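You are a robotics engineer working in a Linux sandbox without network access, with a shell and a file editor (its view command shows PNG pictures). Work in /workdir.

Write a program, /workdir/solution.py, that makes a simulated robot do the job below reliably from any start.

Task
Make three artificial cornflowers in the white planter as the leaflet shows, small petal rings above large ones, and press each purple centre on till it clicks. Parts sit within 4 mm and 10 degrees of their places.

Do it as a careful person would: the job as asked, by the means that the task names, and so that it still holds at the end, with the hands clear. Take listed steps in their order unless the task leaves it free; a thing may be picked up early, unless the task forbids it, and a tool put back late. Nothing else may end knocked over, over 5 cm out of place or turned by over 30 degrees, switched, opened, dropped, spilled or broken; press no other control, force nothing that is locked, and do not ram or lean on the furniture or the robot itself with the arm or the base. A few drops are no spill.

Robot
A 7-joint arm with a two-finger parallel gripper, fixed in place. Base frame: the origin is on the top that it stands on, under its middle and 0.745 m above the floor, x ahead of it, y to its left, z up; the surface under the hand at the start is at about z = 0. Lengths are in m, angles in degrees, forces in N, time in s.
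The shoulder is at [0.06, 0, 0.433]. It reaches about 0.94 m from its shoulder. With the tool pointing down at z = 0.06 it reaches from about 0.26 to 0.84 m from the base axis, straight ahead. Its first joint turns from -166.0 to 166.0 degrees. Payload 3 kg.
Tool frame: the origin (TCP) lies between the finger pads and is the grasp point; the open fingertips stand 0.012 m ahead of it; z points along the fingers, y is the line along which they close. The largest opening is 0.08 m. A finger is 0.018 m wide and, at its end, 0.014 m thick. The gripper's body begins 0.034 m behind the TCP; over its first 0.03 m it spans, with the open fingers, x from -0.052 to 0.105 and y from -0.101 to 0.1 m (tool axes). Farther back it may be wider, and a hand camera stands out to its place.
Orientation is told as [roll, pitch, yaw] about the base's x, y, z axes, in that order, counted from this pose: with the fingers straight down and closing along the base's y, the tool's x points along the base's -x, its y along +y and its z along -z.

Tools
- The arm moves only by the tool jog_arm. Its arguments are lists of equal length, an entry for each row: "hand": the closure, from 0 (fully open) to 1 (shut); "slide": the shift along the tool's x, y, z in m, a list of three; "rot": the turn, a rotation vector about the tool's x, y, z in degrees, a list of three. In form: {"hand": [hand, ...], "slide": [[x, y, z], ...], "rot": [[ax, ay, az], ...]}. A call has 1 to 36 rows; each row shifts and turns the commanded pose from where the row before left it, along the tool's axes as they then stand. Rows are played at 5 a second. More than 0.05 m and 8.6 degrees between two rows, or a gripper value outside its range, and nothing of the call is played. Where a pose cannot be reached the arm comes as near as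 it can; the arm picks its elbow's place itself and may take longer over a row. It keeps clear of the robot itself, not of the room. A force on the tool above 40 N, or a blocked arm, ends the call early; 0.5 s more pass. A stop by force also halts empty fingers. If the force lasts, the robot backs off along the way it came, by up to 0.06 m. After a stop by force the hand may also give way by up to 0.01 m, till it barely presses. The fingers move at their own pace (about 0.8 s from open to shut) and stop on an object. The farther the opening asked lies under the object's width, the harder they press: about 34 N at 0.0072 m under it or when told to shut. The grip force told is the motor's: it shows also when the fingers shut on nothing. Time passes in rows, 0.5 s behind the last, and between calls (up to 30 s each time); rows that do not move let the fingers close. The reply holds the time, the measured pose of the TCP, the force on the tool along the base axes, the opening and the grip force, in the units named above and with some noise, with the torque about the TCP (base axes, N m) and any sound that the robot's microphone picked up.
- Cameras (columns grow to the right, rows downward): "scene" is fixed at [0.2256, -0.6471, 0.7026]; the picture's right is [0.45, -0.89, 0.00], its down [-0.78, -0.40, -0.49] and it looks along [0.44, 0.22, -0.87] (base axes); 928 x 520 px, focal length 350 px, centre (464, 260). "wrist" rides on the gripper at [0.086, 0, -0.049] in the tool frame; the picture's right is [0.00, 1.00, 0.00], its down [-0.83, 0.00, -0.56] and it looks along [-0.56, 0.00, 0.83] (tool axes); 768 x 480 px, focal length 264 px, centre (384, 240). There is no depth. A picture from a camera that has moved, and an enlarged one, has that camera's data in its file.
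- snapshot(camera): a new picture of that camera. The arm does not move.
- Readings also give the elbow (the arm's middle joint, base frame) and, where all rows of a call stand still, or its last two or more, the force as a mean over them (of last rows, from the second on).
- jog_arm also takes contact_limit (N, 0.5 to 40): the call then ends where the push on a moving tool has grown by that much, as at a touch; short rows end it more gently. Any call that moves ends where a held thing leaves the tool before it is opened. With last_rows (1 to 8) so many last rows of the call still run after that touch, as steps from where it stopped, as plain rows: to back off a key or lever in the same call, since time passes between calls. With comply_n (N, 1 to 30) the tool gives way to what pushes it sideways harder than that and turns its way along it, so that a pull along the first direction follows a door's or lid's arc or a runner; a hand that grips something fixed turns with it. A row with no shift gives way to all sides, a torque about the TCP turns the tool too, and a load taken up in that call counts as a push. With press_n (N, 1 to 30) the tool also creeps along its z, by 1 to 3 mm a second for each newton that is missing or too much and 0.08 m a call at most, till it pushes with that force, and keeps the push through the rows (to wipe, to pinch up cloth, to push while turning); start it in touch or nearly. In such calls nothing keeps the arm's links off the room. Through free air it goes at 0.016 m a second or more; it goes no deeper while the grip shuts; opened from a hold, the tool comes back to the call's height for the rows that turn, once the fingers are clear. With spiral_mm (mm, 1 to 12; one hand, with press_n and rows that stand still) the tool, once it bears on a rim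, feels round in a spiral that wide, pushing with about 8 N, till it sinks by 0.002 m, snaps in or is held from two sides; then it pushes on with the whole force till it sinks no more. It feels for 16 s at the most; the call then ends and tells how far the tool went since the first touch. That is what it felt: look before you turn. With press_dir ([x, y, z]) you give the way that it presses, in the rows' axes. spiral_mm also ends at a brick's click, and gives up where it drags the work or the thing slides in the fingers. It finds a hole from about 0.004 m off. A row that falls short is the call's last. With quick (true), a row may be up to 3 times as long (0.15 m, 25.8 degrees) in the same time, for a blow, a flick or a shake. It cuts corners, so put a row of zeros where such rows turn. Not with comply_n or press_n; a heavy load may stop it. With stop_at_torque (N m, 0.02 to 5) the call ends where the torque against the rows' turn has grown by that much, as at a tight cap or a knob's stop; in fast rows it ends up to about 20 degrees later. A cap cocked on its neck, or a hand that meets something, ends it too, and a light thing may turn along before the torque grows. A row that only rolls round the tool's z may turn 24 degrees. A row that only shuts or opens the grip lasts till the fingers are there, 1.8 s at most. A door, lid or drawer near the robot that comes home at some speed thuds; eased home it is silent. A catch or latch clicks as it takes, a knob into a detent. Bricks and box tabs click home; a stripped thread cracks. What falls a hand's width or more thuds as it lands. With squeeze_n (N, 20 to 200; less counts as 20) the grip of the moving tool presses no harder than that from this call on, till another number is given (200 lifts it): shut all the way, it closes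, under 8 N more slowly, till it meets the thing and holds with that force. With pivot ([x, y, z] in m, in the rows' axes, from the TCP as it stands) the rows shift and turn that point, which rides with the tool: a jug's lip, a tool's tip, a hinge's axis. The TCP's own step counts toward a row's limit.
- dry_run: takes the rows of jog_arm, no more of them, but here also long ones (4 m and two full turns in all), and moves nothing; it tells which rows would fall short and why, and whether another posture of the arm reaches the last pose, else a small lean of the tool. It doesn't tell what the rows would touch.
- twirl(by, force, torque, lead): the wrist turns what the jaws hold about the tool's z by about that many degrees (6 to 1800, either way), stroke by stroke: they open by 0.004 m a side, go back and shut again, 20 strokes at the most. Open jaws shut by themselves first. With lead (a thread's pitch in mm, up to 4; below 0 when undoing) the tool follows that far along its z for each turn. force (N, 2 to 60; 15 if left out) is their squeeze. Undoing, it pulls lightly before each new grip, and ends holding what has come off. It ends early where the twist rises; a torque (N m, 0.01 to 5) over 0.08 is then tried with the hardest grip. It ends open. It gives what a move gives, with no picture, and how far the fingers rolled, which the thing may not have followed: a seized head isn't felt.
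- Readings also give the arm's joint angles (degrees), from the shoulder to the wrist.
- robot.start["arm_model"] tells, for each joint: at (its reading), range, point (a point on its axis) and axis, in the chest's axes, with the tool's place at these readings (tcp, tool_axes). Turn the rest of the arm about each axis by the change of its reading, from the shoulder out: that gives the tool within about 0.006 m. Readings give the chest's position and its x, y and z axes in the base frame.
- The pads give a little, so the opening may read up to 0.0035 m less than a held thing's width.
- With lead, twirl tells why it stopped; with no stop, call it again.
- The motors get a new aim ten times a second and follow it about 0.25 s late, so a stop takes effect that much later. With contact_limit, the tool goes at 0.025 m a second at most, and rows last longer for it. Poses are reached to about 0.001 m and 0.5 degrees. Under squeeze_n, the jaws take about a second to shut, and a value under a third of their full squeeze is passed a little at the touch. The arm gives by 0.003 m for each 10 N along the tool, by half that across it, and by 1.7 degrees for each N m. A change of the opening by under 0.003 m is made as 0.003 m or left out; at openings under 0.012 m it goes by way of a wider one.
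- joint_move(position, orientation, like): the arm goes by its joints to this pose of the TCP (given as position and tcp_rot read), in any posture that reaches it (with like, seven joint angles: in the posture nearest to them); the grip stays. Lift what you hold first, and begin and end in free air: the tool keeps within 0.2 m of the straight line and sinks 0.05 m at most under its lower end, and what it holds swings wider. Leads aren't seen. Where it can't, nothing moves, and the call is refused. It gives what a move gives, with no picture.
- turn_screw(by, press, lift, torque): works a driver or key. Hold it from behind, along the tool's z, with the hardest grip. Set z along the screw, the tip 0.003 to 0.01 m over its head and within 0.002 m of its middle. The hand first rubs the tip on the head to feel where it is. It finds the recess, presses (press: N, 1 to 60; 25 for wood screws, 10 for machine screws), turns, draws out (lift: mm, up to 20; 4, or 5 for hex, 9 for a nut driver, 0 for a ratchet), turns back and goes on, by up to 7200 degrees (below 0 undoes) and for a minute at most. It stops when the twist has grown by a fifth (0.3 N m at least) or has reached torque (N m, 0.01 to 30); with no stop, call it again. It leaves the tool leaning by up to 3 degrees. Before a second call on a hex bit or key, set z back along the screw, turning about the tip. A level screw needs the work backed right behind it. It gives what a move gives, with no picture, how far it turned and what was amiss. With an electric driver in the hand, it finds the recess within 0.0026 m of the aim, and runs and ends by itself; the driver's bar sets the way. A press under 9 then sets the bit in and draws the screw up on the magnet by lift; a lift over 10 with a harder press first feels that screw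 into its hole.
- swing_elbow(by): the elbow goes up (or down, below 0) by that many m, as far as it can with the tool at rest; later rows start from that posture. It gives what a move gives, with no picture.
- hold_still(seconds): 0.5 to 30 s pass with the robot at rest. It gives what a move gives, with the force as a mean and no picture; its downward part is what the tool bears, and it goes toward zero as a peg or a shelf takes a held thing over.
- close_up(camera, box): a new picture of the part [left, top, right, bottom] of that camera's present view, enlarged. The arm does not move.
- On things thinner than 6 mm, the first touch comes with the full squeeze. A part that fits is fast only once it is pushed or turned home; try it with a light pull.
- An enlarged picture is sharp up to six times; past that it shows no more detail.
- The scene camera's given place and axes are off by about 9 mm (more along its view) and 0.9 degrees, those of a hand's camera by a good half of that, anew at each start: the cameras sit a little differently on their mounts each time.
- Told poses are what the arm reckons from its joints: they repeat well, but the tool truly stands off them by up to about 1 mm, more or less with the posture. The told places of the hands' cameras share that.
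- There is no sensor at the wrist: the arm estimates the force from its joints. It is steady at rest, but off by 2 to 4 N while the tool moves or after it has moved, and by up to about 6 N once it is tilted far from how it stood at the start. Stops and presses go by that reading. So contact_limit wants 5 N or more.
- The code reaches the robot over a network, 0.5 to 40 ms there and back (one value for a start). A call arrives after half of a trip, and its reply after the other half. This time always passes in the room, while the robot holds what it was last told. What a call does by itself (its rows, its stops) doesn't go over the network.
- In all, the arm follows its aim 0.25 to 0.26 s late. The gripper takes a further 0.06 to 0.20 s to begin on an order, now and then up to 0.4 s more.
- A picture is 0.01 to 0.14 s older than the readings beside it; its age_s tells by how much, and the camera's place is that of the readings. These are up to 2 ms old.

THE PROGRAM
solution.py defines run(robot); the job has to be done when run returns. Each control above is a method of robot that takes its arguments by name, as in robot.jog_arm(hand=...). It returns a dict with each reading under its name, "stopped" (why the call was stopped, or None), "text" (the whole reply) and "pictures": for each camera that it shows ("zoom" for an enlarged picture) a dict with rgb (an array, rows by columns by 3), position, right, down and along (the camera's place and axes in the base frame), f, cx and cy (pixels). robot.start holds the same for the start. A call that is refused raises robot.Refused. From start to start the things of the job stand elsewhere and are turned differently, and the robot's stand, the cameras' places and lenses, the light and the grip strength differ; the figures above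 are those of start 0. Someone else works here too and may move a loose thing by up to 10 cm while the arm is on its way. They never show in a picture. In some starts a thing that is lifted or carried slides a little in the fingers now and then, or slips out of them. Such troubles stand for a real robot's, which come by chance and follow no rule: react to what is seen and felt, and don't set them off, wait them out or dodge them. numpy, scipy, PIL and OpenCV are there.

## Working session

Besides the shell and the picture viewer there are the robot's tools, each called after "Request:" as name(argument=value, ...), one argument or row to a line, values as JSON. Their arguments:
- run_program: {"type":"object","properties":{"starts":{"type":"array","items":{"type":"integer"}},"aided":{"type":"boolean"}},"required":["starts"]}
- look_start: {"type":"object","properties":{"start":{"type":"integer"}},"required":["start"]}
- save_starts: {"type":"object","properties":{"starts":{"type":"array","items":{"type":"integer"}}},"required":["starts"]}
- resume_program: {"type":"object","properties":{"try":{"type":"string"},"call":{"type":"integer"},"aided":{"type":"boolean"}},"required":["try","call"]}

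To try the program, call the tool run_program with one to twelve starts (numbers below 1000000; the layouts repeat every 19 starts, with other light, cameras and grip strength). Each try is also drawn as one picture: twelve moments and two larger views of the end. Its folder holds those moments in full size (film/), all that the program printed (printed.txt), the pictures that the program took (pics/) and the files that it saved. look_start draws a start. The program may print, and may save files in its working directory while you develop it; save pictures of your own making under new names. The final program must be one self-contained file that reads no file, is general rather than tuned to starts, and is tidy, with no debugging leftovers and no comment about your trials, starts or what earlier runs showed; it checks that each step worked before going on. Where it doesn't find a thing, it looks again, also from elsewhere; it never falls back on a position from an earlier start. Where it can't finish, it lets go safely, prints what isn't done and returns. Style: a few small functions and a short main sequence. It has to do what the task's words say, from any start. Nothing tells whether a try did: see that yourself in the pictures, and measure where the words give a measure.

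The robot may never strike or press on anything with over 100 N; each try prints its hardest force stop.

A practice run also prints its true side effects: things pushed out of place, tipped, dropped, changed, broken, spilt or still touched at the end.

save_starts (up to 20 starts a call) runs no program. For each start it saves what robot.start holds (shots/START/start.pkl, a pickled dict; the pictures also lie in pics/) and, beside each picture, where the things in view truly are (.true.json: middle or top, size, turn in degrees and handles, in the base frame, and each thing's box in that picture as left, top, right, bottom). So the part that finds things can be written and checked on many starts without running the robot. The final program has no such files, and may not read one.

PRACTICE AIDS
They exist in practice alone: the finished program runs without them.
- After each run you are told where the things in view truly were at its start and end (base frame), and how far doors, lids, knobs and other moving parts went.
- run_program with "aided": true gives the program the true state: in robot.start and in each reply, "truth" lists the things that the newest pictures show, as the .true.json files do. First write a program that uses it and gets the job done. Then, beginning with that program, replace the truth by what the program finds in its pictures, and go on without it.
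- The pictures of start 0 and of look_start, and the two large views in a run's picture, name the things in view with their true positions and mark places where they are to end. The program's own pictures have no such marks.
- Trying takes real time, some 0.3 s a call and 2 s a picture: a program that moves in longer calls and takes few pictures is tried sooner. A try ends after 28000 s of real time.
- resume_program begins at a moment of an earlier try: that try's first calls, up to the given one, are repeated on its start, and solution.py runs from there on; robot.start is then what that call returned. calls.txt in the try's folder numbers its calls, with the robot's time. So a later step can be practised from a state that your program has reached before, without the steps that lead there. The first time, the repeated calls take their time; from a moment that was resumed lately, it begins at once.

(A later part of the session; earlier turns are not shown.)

View /workdir/v/scall.png

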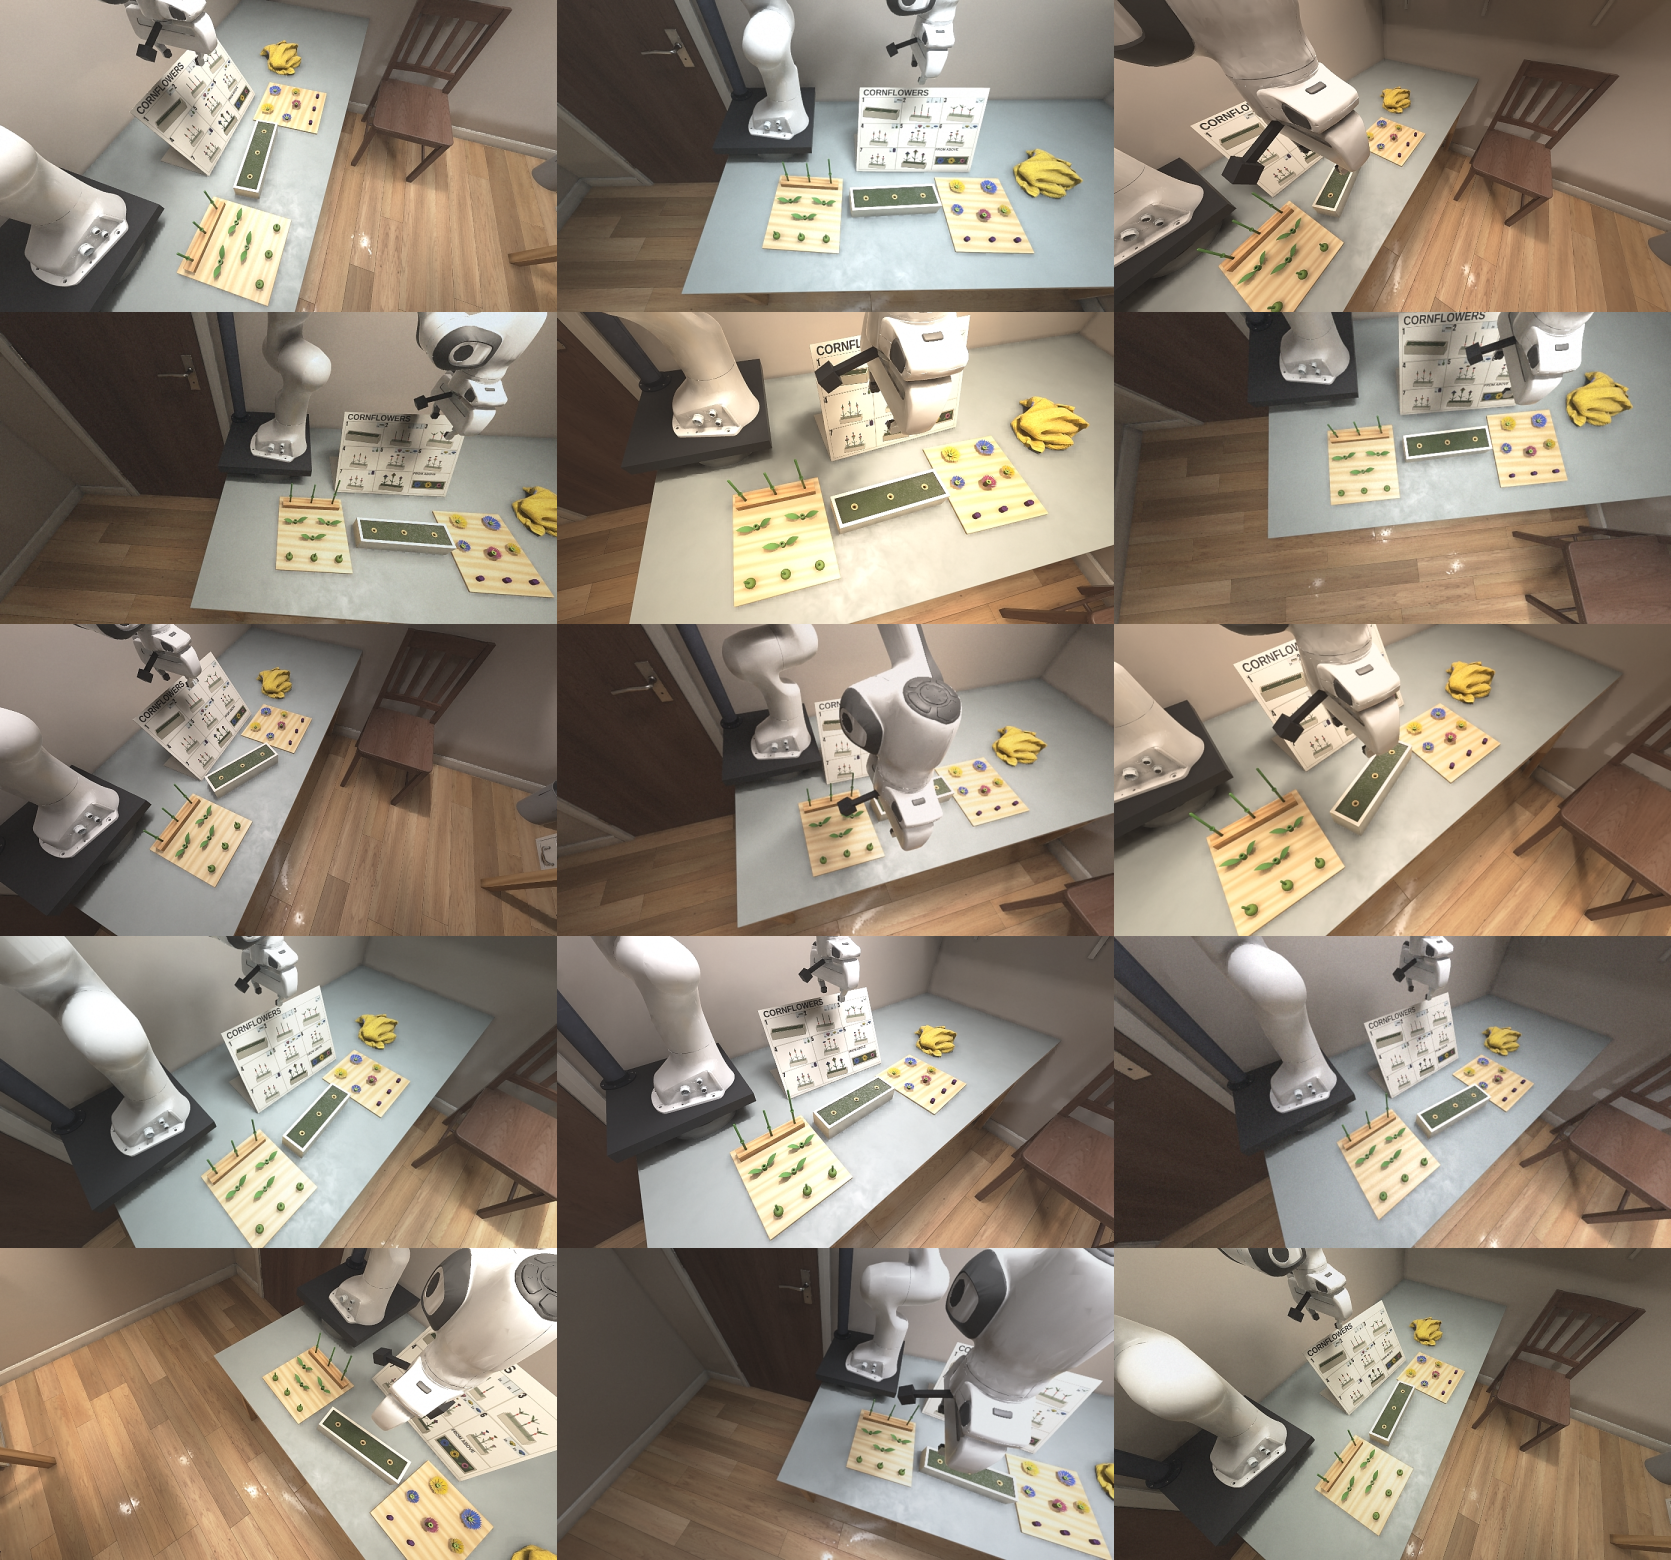

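```bash
cd /workdir; cat > lib.py <<'EOF'
import numpy as np, cv2, pickle
from scipy.spatial.transform import Rotation as Rot
R0 = np.diag([-1., 1., -1.])
def orient(yaw=0., roll=0., pitch=0.):
    return Rot.from_euler('xyz', [roll, pitch, yaw], degrees=True).as_matrix() @ R0
def rot_of(r):
    return Rot.from_euler('xyz', r['tcp_rot'], degrees=True).as_matrix() @ R0
class Arm:
    def __init__(s, robot):
        s.robot = robot; s.last = robot.start
        s.p = np.array(s.last['position'], float); s.R = rot_of(s.last); s.hand = 1 - s.last['width'] / .08
        s.hand = float(np.clip(s.hand, 0, 1))
    def go(s, p=None, R=None, hand=None, step=.04, turn=8., **kw):
        p = s.p if p is None else np.array(p, float); R = s.R if R is None else R
        hand = s.hand if hand is None else hand
        rv = Rot.from_matrix(s.R.T @ R).as_rotvec(degrees=True)
        n = max(1, int(np.ceil(max(np.linalg.norm(p - s.p) / step, np.linalg.norm(rv) / turn))))
        d = (p - s.p) / n; dR = Rot.from_rotvec(rv / n, degrees=True).as_matrix()
        rows = []; Rc = s.R
        for i in range(n):
            rows.append((Rc.T @ d).tolist()); Rc = Rc @ dR
        for k in range(0, n, 36):
            sl = rows[k:k + 36]
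            s.last = s.robot.jog_arm(hand=[hand] * len(sl), slide=sl, rot=[(rv / n).tolist()] * len(sl), **kw)
            if s.last['stopped']: break
        s.hand = hand
        if s.last['stopped']:
            print('STOP', s.last['stopped'])
            s.p = np.array(s.last['position'], float); s.R = rot_of(s.last)
        else:
            s.p, s.R = p, R
        return s.last
def project(c, P):
    d = np.asarray(P, float) - c['position']
    z = d @ c['along']
    return np.stack([c['cx'] + c['f'] * (d @ c['right']) / z, c['cy'] + c['f'] * (d @ c['down']) / z], -1)
EOF
cat lib.py > solution.py; cat >> solution.py <<'EOF'
def run(robot):
    a = Arm(robot)
    r = robot.close_up(camera='scene', box=[490, 135, 730, 295]); print(r['text']); print(r['pictures'].keys())
    r = a.go([.43, -.22, .36], orient(90)); print(r['text'], r['pictures'].keys())
    r = a.go([.43, -.24, .27], orient(90, pitch=-25)); print(r['text'])
    r = robot.snapshot(camera='wrist'); print(r['text'])
    for y in (0, 130, 260):
        for x in (130, 300, 470):
            robot.close_up(camera='wrist', box=[x, y, x + 200, y + 150])
    r = a.go([.43, -.32, .30], orient(0))
    r = a.go([.43, -.32, .18], orient(0)); robot.snapshot(camera='wrist')
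    r = a.go([.68, -.34, .18], orient(0)); robot.snapshot(camera='wrist')
    r = a.go([.68, -.34, .09], orient(0)); robot.snapshot(camera='wrist')
    r = a.go([.68, -.34, .26], orient(0))
    r = a.go([.14, -.37, .26], orient(-90)); robot.snapshot(camera='wrist')
    print(r['text'])
EOF
```

```text
(no output)
```

Request:
run_program(
  starts=[5],
  aided=true,
)

```text
start 5: the program ran to its end; ended at 18 s after 23 calls; force stops 0; side effects: none; picture: runs/002_start5/film.png
truly, at the start (base frame, m): flower planter middle [0.418, -0.302, 0.029], turned 2.0 degrees; short flower stem middle [0.14, -0.226, 0.073], turned -5.0 degrees; leaf pair middle [0.079, -0.291, 0.024], turned 3.0 degrees; flower cup middle [0.05, -0.409, 0.033], turned -5.0 degrees; large blue petal ring middle [0.765, -0.248, 0.015], turned -2.0 degrees; small blue petal ring middle [0.625, -0.331, 0.016], turned -2.0 degrees; long flower stem middle [0.213, -0.234, 0.091], turned -5.0 degrees; leaf pair middle [0.19, -0.3, 0.024], turned -11.0 degrees; flower cup middle [0.125, -0.415, 0.033], turned -5.0 degrees; large yellow petal ring middle [0.655, -0.244, 0.015], turned -2.0 degrees; small yellow petal ring middle [0.777, -0.337, 0.016], turned -2.0 degrees; short flower stem middle [0.066, -0.22, 0.073], turned -5.0 degrees; leaf pair middle [0.13, -0.351, 0.024], turned -2.0 degrees; flower cup middle [0.2, -0.421, 0.033], turned -5.0 degrees; pink bud ring middle [0.701, -0.354, 0.02], turned -2.0 degrees; flower centre middle [0.623, -0.426, 0.017], turned -2.0 degrees
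truly, at the end (base frame, m): flower planter middle [0.418, -0.302, 0.029], turned 2.0 degrees; leaf pair middle [0.079, -0.291, 0.024], turned 3.0 degrees; flower cup middle [0.05, -0.409, 0.033], turned -5.0 degrees; large blue petal ring middle [0.765, -0.248, 0.015], turned -2.0 degrees; small blue petal ring middle [0.625, -0.331, 0.016], turned -2.0 degrees; leaf pair middle [0.19, -0.3, 0.024], turned -11.0 degrees; flower cup middle [0.125, -0.415, 0.033], turned -5.0 degrees; large yellow petal ring middle [0.655, -0.244, 0.015], turned -2.0 degrees; small yellow petal ring middle [0.777, -0.337, 0.016], turned -2.0 degrees; leaf pair middle [0.13, -0.351, 0.024], turned -2.0 degrees; flower cup middle [0.2, -0.421, 0.033], turned -5.0 degrees; pink bud ring middle [0.701, -0.354, 0.02], turned -2.0 degrees; flower centre middle [0.623, -0.426, 0.017], turned -2.0 degrees; flower centre middle [0.698, -0.429, 0.017], turned -2.0 degrees; flower centre middle [0.773, -0.432, 0.017], turned -2.0 degrees; stem board middle [0.133, -0.321, 0.015], turned -5.0 degrees
3.25 times; it has an f, cx and cy of its own
dict_keys(['zoom'])
time_s: 3.1
position: [0.4298, -0.2204, 0.3594]
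tcp_rot: [0.1, 0.0, 90.1]
force: [0.5, -1.0, 1.5]
torque: [-0.05, -0.03, -0.02]
width: 0.0802
grip_force: 0.0
joint angles: [-2.7, -16.4, -28.0, 145.9, -10.1, 49.2, -113.2]
elbow: [0.039, -0.038, 0.757]
joints allow a turn about the tool's z of: [240.0, -130.0]
chest position: [0.0001, 0.0, 0.4329]
chest axes: [[1.0, 0.0, 0.0], [0.0, 1.0, 0.0], [0.0, 0.0, 1.0]] dict_keys([])
time_s: 4.4
position: [0.43, -0.2397, 0.2698]
tcp_rot: [-0.1, -25.1, 90.3]
force: [0.3, -0.5, 2.0]
torque: [-0.09, -0.03, 0.06]
width: 0.0802
grip_force: 0.1
joint angles: [-0.5, 7.1, -39.0, 136.2, 27.8, 58.5, -149.1]
elbow: [0.162, -0.0529, 0.7389]
joints allow a turn about the tool's z of: [290.0, -60.0]
chest position: [0.0001, 0.0, 0.4329]
chest axes: [[1.0, 0.0, 0.0], [0.0, 1.0, 0.0], [0.0, 0.0, 1.0]]
taken
time_s: 17.6
position: [0.1409, -0.3702, 0.2595]
tcp_rot: [0.0, 0.0, -90.0]
force: [0.0, -0.2, 0.2]
torque: [-0.01, -0.09, 0.09]
width: 0.0802
grip_force: 0.1
joint angles: [-20.5, -18.4, -62.7, 158.4, -30.2, 34.0, 33.7]
elbow: [-0.026, -0.046, 0.7449]
joints allow a turn about the tool's z of: [100.0, -270.0]
chest position: [0.0001, 0.0, 0.4329]
chest axes: [[1.0, 0.0, 0.0], [0.0, 1.0, 0.0], [0.0, 0.0, 1.0]]
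```

```bash
cd /workdir; ls runs/* runs/002_start5/pics; cat runs/002_start5/calls.txt; head -30 runs/002_start5/printed.txt
```

```text
runs/002_start5:
calls.txt
film
film.png
pics
printed.txt
solution.py

runs/002_start5/pics:
000_scene.json
000_scene.png
000_wrist.json
000_wrist.png
001_zoom.json
001_zoom.png
004_wrist.json
004_wrist.png
005_zoom.json
005_zoom.png
006_zoom.json
006_zoom.png
007_zoom.json
007_zoom.png
008_zoom.json
008_zoom.png
009_zoom.json
009_zoom.png
010_zoom.json
010_zoom.png
011_zoom.json
011_zoom.png
012_zoom.json
012_zoom.png
013_zoom.json
013_zoom.png
017_wrist.json
017_wrist.png
019_wrist.json
019_wrist.png
021_wrist.json
021_wrist.png
025_wrist.json
025_wrist.png
1 0.1 s close_up
2 3.1 s jog_arm
3 4.4 s jog_arm
4 4.5 s snapshot
5 4.5 s close_up
6 4.5 s close_up
7 4.6 s close_up
8 4.6 s close_up
9 4.6 s close_up
10 4.7 s close_up
11 4.7 s close_up
12 4.8 s close_up
13 4.8 s close_up
14 7.7 s jog_arm
15 8.8 s jog_arm
16 8.9 s snapshot
17 10.8 s jog_arm
18 10.8 s snapshot
19 12.0 s jog_arm
20 12.0 s snapshot
21 13.6 s jog_arm
22 17.6 s jog_arm
23 17.7 s snapshot
3.25 times; it has an f, cx and cy of its own
dict_keys(['zoom'])
time_s: 3.1
position: [0.4298, -0.2204, 0.3594]
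tcp_rot: [0.1, 0.0, 90.1]
force: [0.5, -1.0, 1.5]
torque: [-0.05, -0.03, -0.02]
width: 0.0802
grip_force: 0.0
joint angles: [-2.7, -16.4, -28.0, 145.9, -10.1, 49.2, -113.2]
elbow: [0.039, -0.038, 0.757]
joints allow a turn about the tool's z of: [240.0, -130.0]
chest position: [0.0001, 0.0, 0.4329]
chest axes: [[1.0, 0.0, 0.0], [0.0, 1.0, 0.0], [0.0, 0.0, 1.0]] dict_keys([])
time_s: 4.4
position: [0.43, -0.2397, 0.2698]
tcp_rot: [-0.1, -25.1, 90.3]
force: [0.3, -0.5, 2.0]
torque: [-0.09, -0.03, 0.06]
width: 0.0802
grip_force: 0.1
joint angles: [-0.5, 7.1, -39.0, 136.2, 27.8, 58.5, -149.1]
elbow: [0.162, -0.0529, 0.7389]
joints allow a turn about the tool's z of: [290.0, -60.0]
chest position: [0.0001, 0.0, 0.4329]
chest axes: [[1.0, 0.0, 0.0], [0.0, 1.0, 0.0], [0.0, 0.0, 1.0]]
taken
time_s: 17.6
position: [0.1409, -0.3702, 0.2595]
tcp_rot: [0.0, 0.0, -90.0]
```

View /workdir/runs/002_start5/film.png

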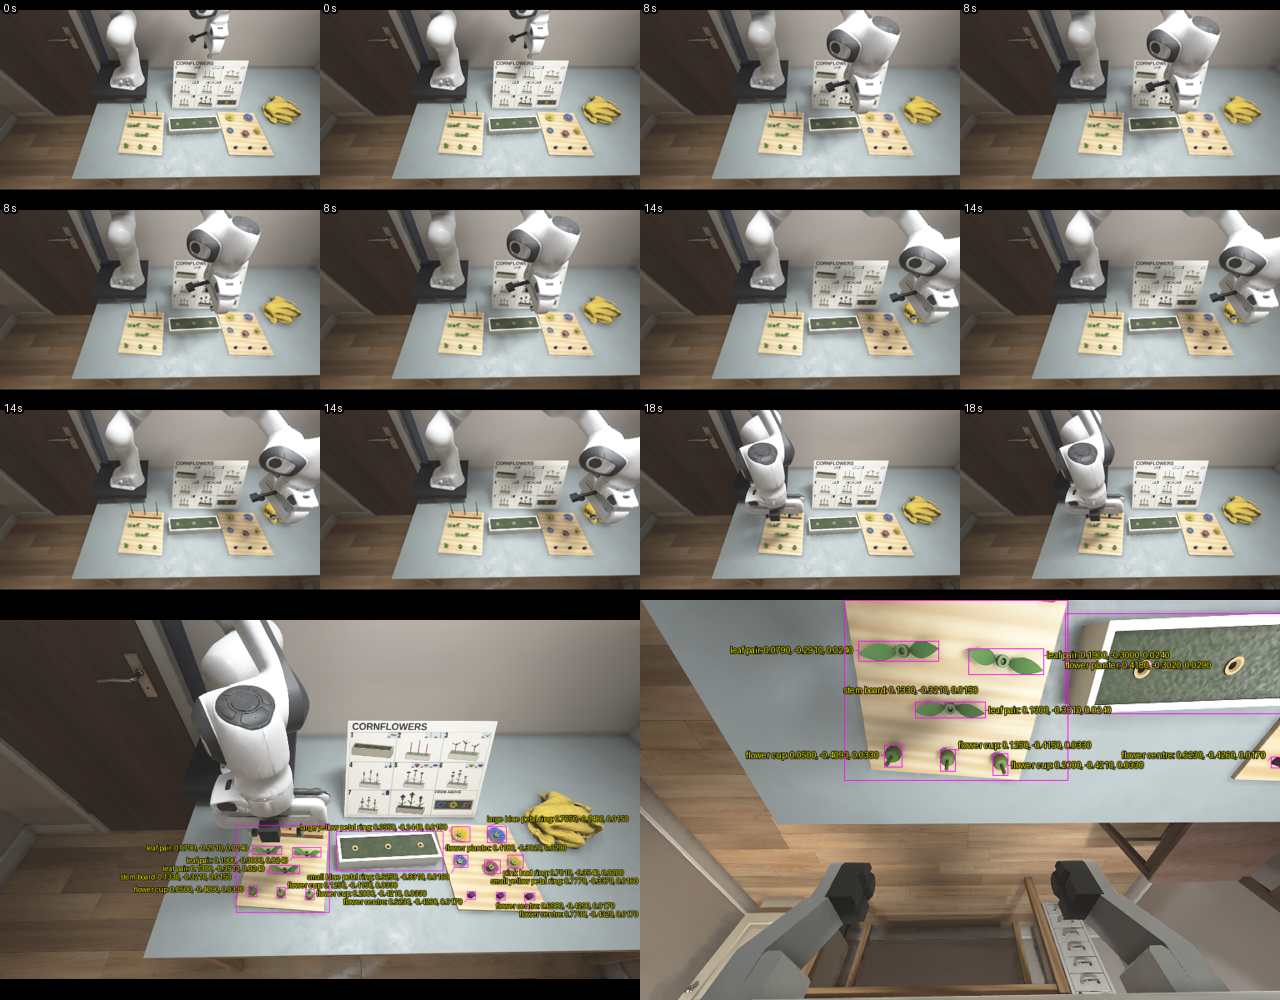

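View /workdir/runs/002_start5/pics/001_zoom.png

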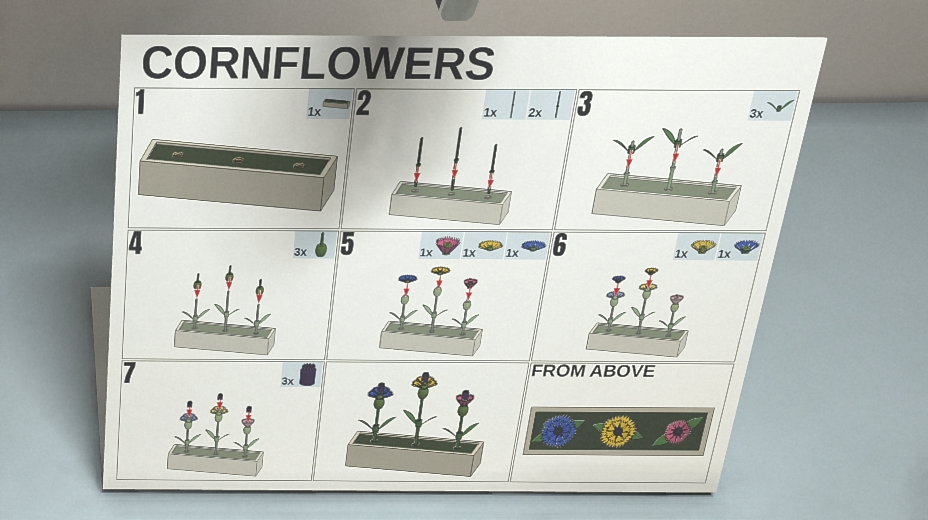

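View /workdir/runs/002_start5/pics/004_wrist.png

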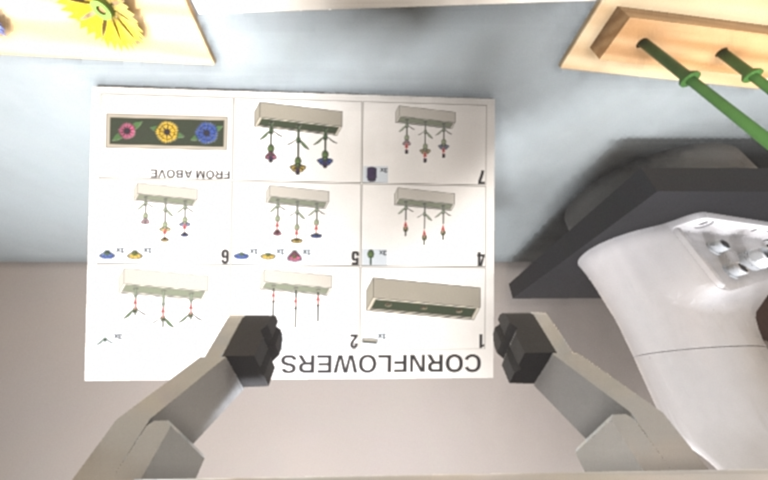

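```bash
cd /workdir; python3 -c "
import cv2,numpy as np,json
for i in (5,6,8,9,11,12):
    im=cv2.imread(f'runs/002_start5/pics/{i:03d}_zoom.png'); print(im.shape, open(f'runs/002_start5/pics/{i:03d}_zoom.json').read())
L=lambda i:cv2.imread(f'runs/002_start5/pics/{i:03d}_zoom.png')[::-1,::-1]
cv2.imwrite('v/a.png',np.vstack([np.hstack([L(12),L(11)]),np.hstack([L(9),L(8)]),np.hstack([L(6),L(5)])]))
L=lambda i:cv2.imread(f'runs/002_start5/pics/{i:03d}_wrist.png')
cv2.imwrite('v/b.png',np.vstack([np.hstack([L(17),L(19)]),np.hstack([L(21),L(25)])]))
"
```

```text
(480, 768, 3) {"position": [0.4307, -0.3387, 0.2769], "right": [-1.0, -0.0053, -0.0003], "down": [-0.003, 0.5109, 0.8596], "along": [-0.0044, 0.8596, -0.5109], "f": 845.3, "cx": 876.8, "cy": 768.0, "age_s": 0.104}
(480, 768, 3) {"position": [0.4307, -0.3387, 0.2769], "right": [-1.0, -0.0052, -0.0001], "down": [-0.0028, 0.5112, 0.8594], "along": [-0.0044, 0.8594, -0.5112], "f": 845.3, "cx": 332.8, "cy": 768.0, "age_s": 0.111}
(480, 768, 3) {"position": [0.4307, -0.3387, 0.2769], "right": [-1.0, -0.0052, 0.0], "down": [-0.0027, 0.5116, 0.8592], "along": [-0.0045, 0.8592, -0.5116], "f": 845.3, "cx": 876.8, "cy": 352.0, "age_s": 0.114}
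(480, 768, 3) {"position": [0.4307, -0.3386, 0.277], "right": [-1.0, -0.0053, 0.0], "down": [-0.0027, 0.5118, 0.8591], "along": [-0.0046, 0.8591, -0.5118], "f": 845.3, "cx": 332.8, "cy": 352.0, "age_s": 0.088}
(480, 768, 3) {"position": [0.4307, -0.3386, 0.2771], "right": [-1.0, -0.0054, 0.0001], "down": [-0.0027, 0.5121, 0.8589], "along": [-0.0047, 0.8589, -0.5121], "f": 845.3, "cx": 876.8, "cy": -64.0, "age_s": 0.101}
(480, 768, 3) {"position": [0.4308, -0.3386, 0.2771], "right": [-1.0, -0.0054, 0.0001], "down": [-0.0027, 0.5122, 0.8588], "along": [-0.0047, 0.8588, -0.5122], "f": 845.3, "cx": 332.8, "cy": -64.0, "age_s": 0.098}
```

View /workdir/v/a.png

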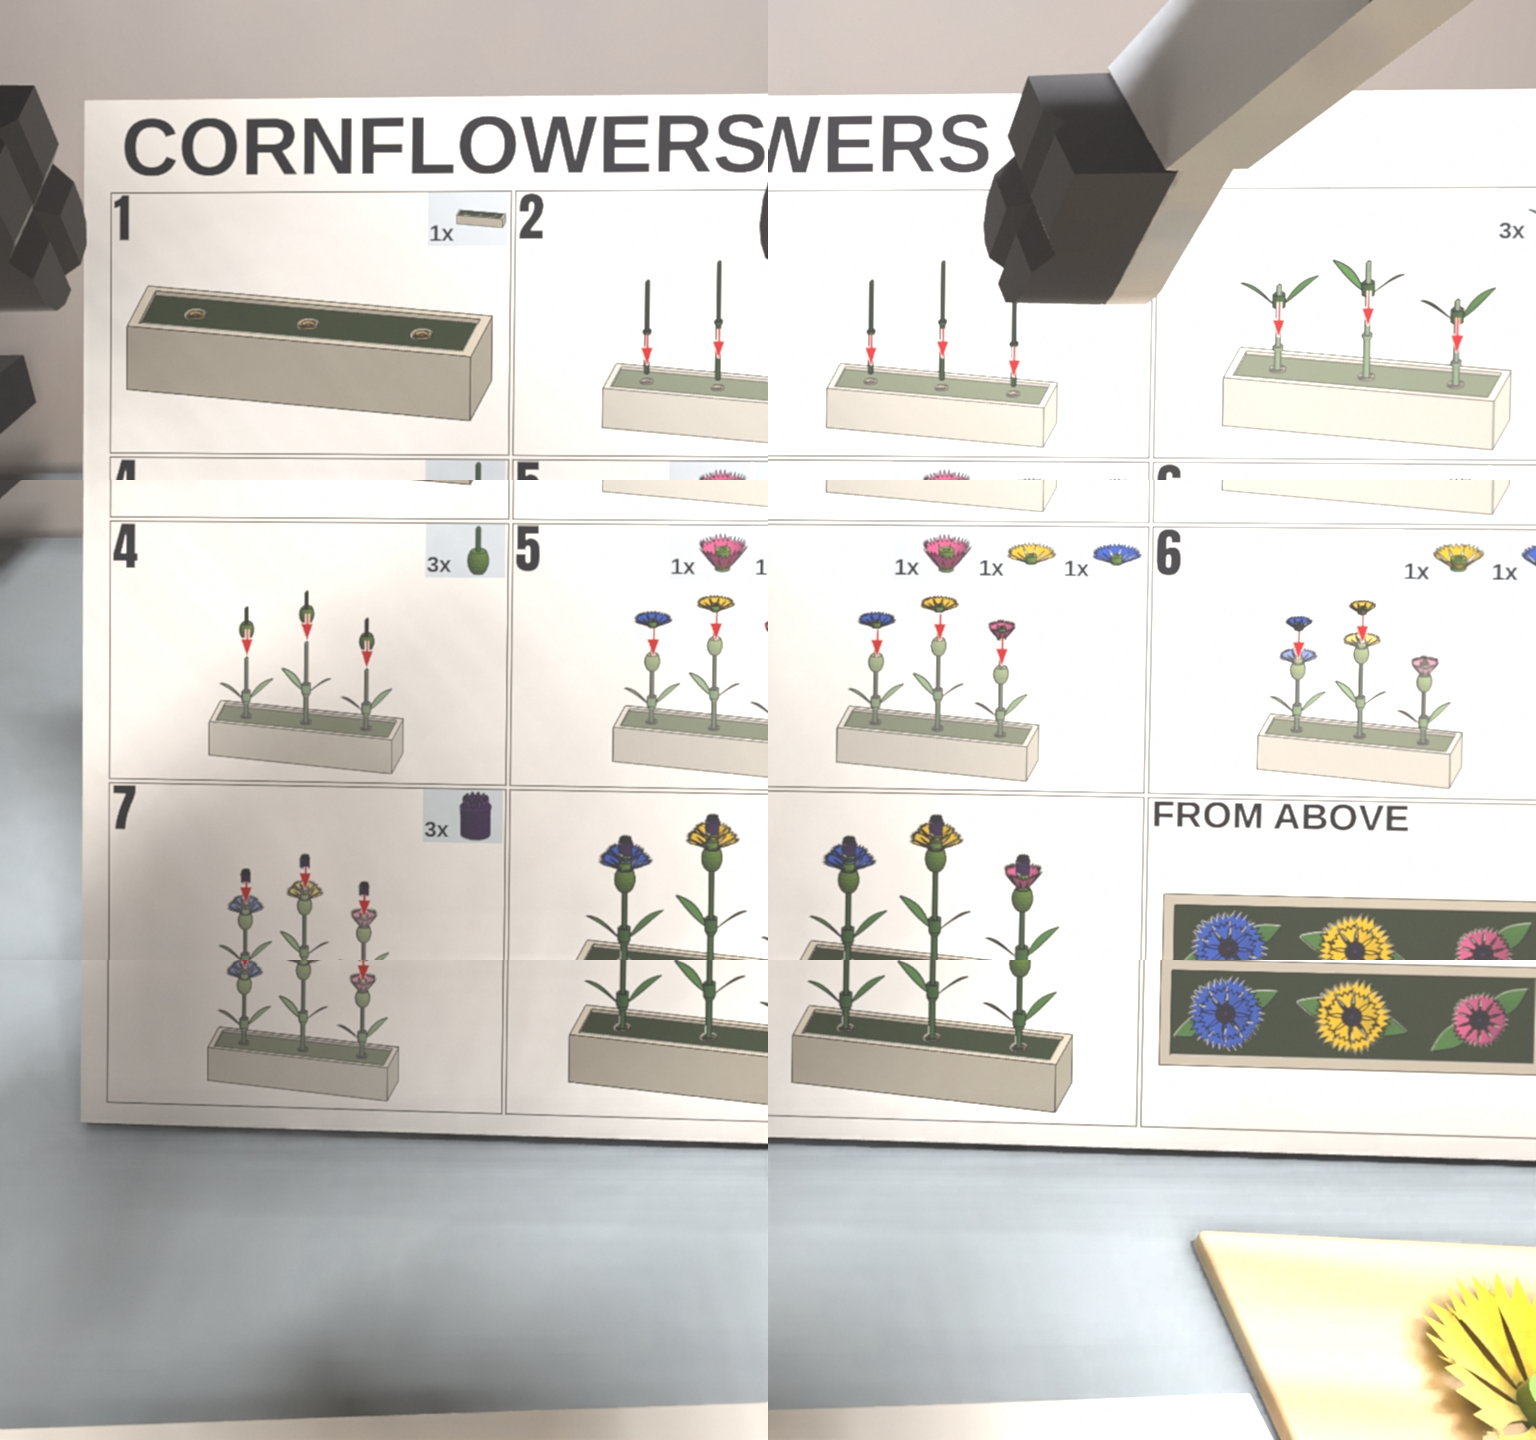

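View /workdir/v/b.png

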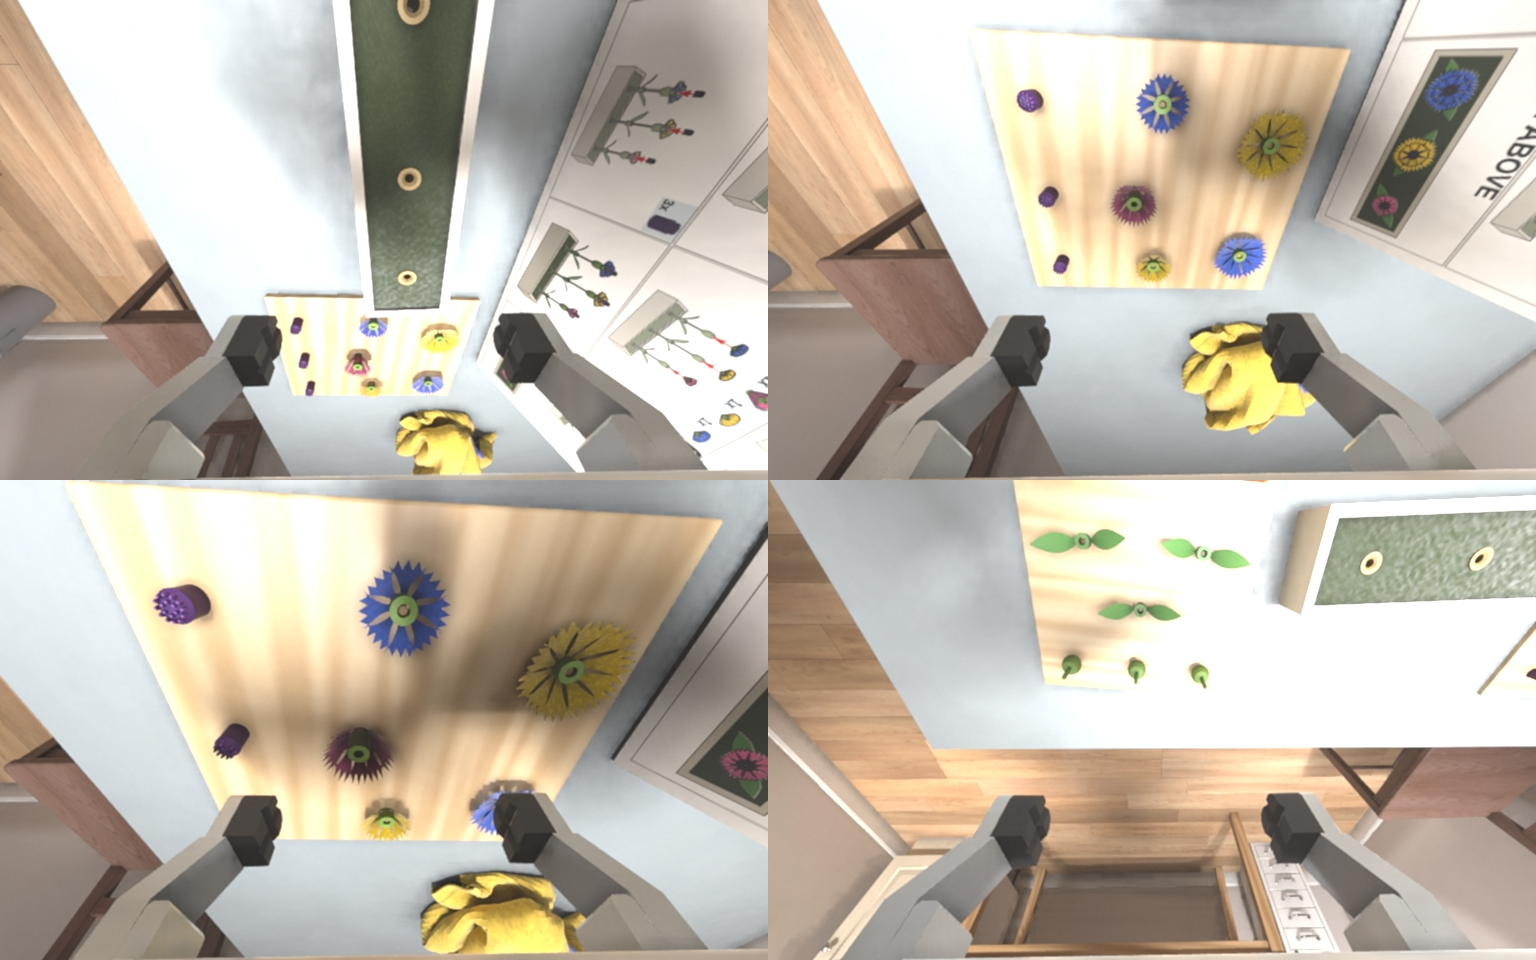

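```bash
cd /workdir; cat >> lib.py <<'EOF'
def zoom_at(robot, cam, P, z=6., name='wrist'):
    u, v = project(cam, P); H, W = cam['rgb'].shape[:2]
    w, h = W / z / 2, H / z / 2
    u = np.clip(u, w, W - w); v = np.clip(v, h, H - h)
    return robot.close_up(camera=name, box=[float(u - w), float(v - h), float(u + w), float(v + h)])['pictures']['zoom']
def save(name, c):
    pickle.dump(c, open(name + '.pkl', 'wb'))
def snap(robot, name='wrist'):
    return robot.snapshot(camera=name)['pictures'][name]
EOF
cat lib.py > solution.py; cat >> solution.py <<'EOF'
def run(robot):
    a = Arm(robot)
    T = robot.start['truth']; print(T if not isinstance(T, list) else T[:2])
    def look(tag, pts, z=6):
        robot.hold_still(seconds=1.5)
        c = snap(robot); save(tag, c)
        for i, P in enumerate(pts): save(f'{tag}_{i}', zoom_at(robot, c, P, z))
    a.go([.45, -.22, .36], orient(90))
    a.go([.48, -.21, .20], orient(90, pitch=-15)); a.go([.48, -.19, .17])
    look('leaflet', [[.52, -.125, .045], [.42, -.125, .045]], 2.2)
    a.go([.43, -.32, .30], orient(90))
    a.go([.14, -.36, .28], orient(90))
    a.go([.14, -.34, .16], orient(90, pitch=-40))
    look('stems', [[.213, -.234, z] for z in (.04, .09, .13, .165)] + [[.14, -.226, z] for z in (.03, .07, .125)], 5)
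    a.go([.13, -.49, .16]); a.go([.13, -.49, .075])
    look('side', [[.125, -.415, .033], [.13, -.351, .024], [.19, -.3, .024], [.079, -.291, .024]], 4)
    a.go([.165, -.49, .075])
    look('sideb', [[.125, -.415, .033], [.13, -.351, .024], [.19, -.3, .024], [.079, -.291, .024]], 4)
    a.go([.165, -.49, .2]); a.go([.13, -.39, .2], orient(0)); a.go([.2, -.37, .085])
    look('top', [[.13, -.351, .024], [.125, -.415, .033]], 3)
    a.go([.2, -.4, .28]); a.go([.48, -.32, .28]); a.go([.48, -.302, .10])
    look('socket', [[.418, -.302, .05], [.51, -.3, .05]], 5)
    a.go([.48, -.32, .2]); a.go([.7, -.36, .2]); a.go([.73, -.3, .06])
    look('ringtop', [[.655, -.244, .015], [.625, -.331, .016], [.701, -.354, .02]], 3)
    a.go([.7, -.4, .2]); a.go([.66, -.5, .2], orient(90, pitch=-35)); a.go([.66, -.48, .075])
    print(a.last['text'])
    look('ringside', [[.655, -.244, .015], [.625, -.331, .016], [.701, -.354, .02], [.623, -.426, .017], [.777, -.337, .016]], 6)
    a.go([.66, -.48, .25]); a.go([.5, -.45, .25], orient(0))
    for h in (0, .7, 1):
        a.go(hand=h); robot.hold_still(seconds=1); c = snap(robot)
        save(f'fing{h}', zoom_at(robot, c, a.p + [0, .04 * (h == 0), 0], 4))
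EOF
```

```text
(no output)
```

Request:
run_program(
  starts=[5],
  aided=true,
)

```text
start 5: the program ran to its end; ended at 65 s after 80 calls; force stops 0; side effects: none; picture: runs/003_start5/film.png
truly, at the start (base frame, m): flower planter middle [0.418, -0.302, 0.029], turned 2.0 degrees; short flower stem middle [0.14, -0.226, 0.073], turned -5.0 degrees; leaf pair middle [0.079, -0.291, 0.024], turned 3.0 degrees; flower cup middle [0.05, -0.409, 0.033], turned -5.0 degrees; large blue petal ring middle [0.765, -0.248, 0.015], turned -2.0 degrees; small blue petal ring middle [0.625, -0.331, 0.016], turned -2.0 degrees; long flower stem middle [0.213, -0.234, 0.091], turned -5.0 degrees; leaf pair middle [0.19, -0.3, 0.024], turned -11.0 degrees; flower cup middle [0.125, -0.415, 0.033], turned -5.0 degrees; large yellow petal ring middle [0.655, -0.244, 0.015], turned -2.0 degrees; small yellow petal ring middle [0.777, -0.337, 0.016], turned -2.0 degrees; short flower stem middle [0.066, -0.22, 0.073], turned -5.0 degrees; leaf pair middle [0.13, -0.351, 0.024], turned -2.0 degrees; flower cup middle [0.2, -0.421, 0.033], turned -5.0 degrees; pink bud ring middle [0.701, -0.354, 0.02], turned -2.0 degrees; flower centre middle [0.623, -0.426, 0.017], turned -2.0 degrees
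truly, at the end (base frame, m): flower planter middle [0.418, -0.302, 0.029], turned 2.0 degrees; short flower stem middle [0.14, -0.226, 0.073], turned -5.0 degrees; leaf pair middle [0.079, -0.291, 0.024], turned 3.0 degrees; flower cup middle [0.05, -0.409, 0.033], turned -5.0 degrees; large blue petal ring middle [0.765, -0.248, 0.015], turned -2.0 degrees; small blue petal ring middle [0.625, -0.331, 0.016], turned -2.0 degrees; long flower stem middle [0.213, -0.234, 0.091], turned -5.0 degrees; leaf pair middle [0.19, -0.3, 0.024], turned -11.0 degrees; flower cup middle [0.125, -0.415, 0.033], turned -5.0 degrees; large yellow petal ring middle [0.655, -0.244, 0.015], turned -2.0 degrees; small yellow petal ring middle [0.777, -0.337, 0.016], turned -2.0 degrees; short flower stem middle [0.066, -0.22, 0.073], turned -5.0 degrees; leaf pair middle [0.13, -0.351, 0.024], turned -2.0 degrees; flower cup middle [0.2, -0.421, 0.033], turned -5.0 degrees; pink bud ring middle [0.701, -0.354, 0.02], turned -2.0 degrees; flower centre middle [0.623, -0.426, 0.017], turned -2.0 degrees
[{'name': 'flower planter', 'centre': [0.418, -0.302, 0.029], 'size': [0.28, 0.08, 0.057], 'yaw': 2.0, 'tilt': 0, 'foot_top_z': [0.0, 0.057]}, {'name': 'short flower stem', 'centre': [0.14, -0.226, 0.073], 'size': [0.011, 0.011, 0.13], 'yaw': -5.0, 'tilt': 0, 'foot_top_z': [0.008, 0.138]}]
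time_s: 50.3
position: [0.6569, -0.4598, 0.0746]
tcp_rot: [6.9, -23.3, 57.0]
force: [-0.8, -1.0, 1.3]
torque: [-0.06, -0.19, 0.03]
width: 0.0802
grip_force: 0.2
joint angles: [-35.7, 89.6, -28.3, 25.4, 51.2, 82.2, -112.1]
elbow: [0.2941, -0.2171, 0.3621]
joints allow a turn about the tool's z of: [0.0, 0.0]
chest position: [0.0001, 0.0, 0.4329]
chest axes: [[1.0, 0.0, 0.0], [0.0, 1.0, 0.0], [0.0, 0.0, 1.0]]
```

```bash
cd /workdir; ls runs/003_start5 | head -70; cat > mont.py <<'EOF'
import sys,pickle,cv2,numpy as np
def load(f):
    return pickle.load(open(f,'rb'))['rgb'][...,::-1] if f.endswith('pkl') else cv2.imread(f)
def mont(out,fs,cols=2,s=1.,flip=False):
    ims=[load(f) if isinstance(f,str) else f for f in fs]
    h,w=ims[0].shape[:2]
    ims=[cv2.resize(np.ascontiguousarray(i[::-1,::-1] if flip else i),(int(w*s),int(h*s)),interpolation=cv2.INTER_AREA) for i in ims]
    while len(ims)%cols: ims.append(ims[0]*0)
    cv2.imwrite(out,np.vstack([np.hstack(ims[i:i+cols]) for i in range(0,len(ims),cols)]))
if __name__=='__main__':
    mont(sys.argv[1],sys.argv[5:],int(sys.argv[2]),float(sys.argv[3]),sys.argv[4]=='f')
EOF
D=runs/003_start5; python3 mont.py v/a.png 2 1 f $D/leaflet.pkl $D/leaflet_?.pkl; python3 mont.py v/b.png 3 .8 f $D/stems.pkl $D/stems_?.pkl;  python3 mont.py v/c.png 2 1 f $D/side.pkl $D/side_?.pkl $D/sideb_1.pkl
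```

```text
calls.txt
film
film.png
fing0.7.pkl
fing0.pkl
fing1.pkl
leaflet.pkl
leaflet_0.pkl
leaflet_1.pkl
pics
printed.txt
ringside.pkl
ringside_0.pkl
ringside_1.pkl
ringside_2.pkl
ringside_3.pkl
ringside_4.pkl
ringtop.pkl
ringtop_0.pkl
ringtop_1.pkl
ringtop_2.pkl
side.pkl
side_0.pkl
side_1.pkl
side_2.pkl
side_3.pkl
sideb.pkl
sideb_0.pkl
sideb_1.pkl
sideb_2.pkl
sideb_3.pkl
socket.pkl
socket_0.pkl
socket_1.pkl
solution.py
stems.pkl
stems_0.pkl
stems_1.pkl
stems_2.pkl
stems_3.pkl
stems_4.pkl
stems_5.pkl
stems_6.pkl
top.pkl
top_0.pkl
top_1.pkl
```

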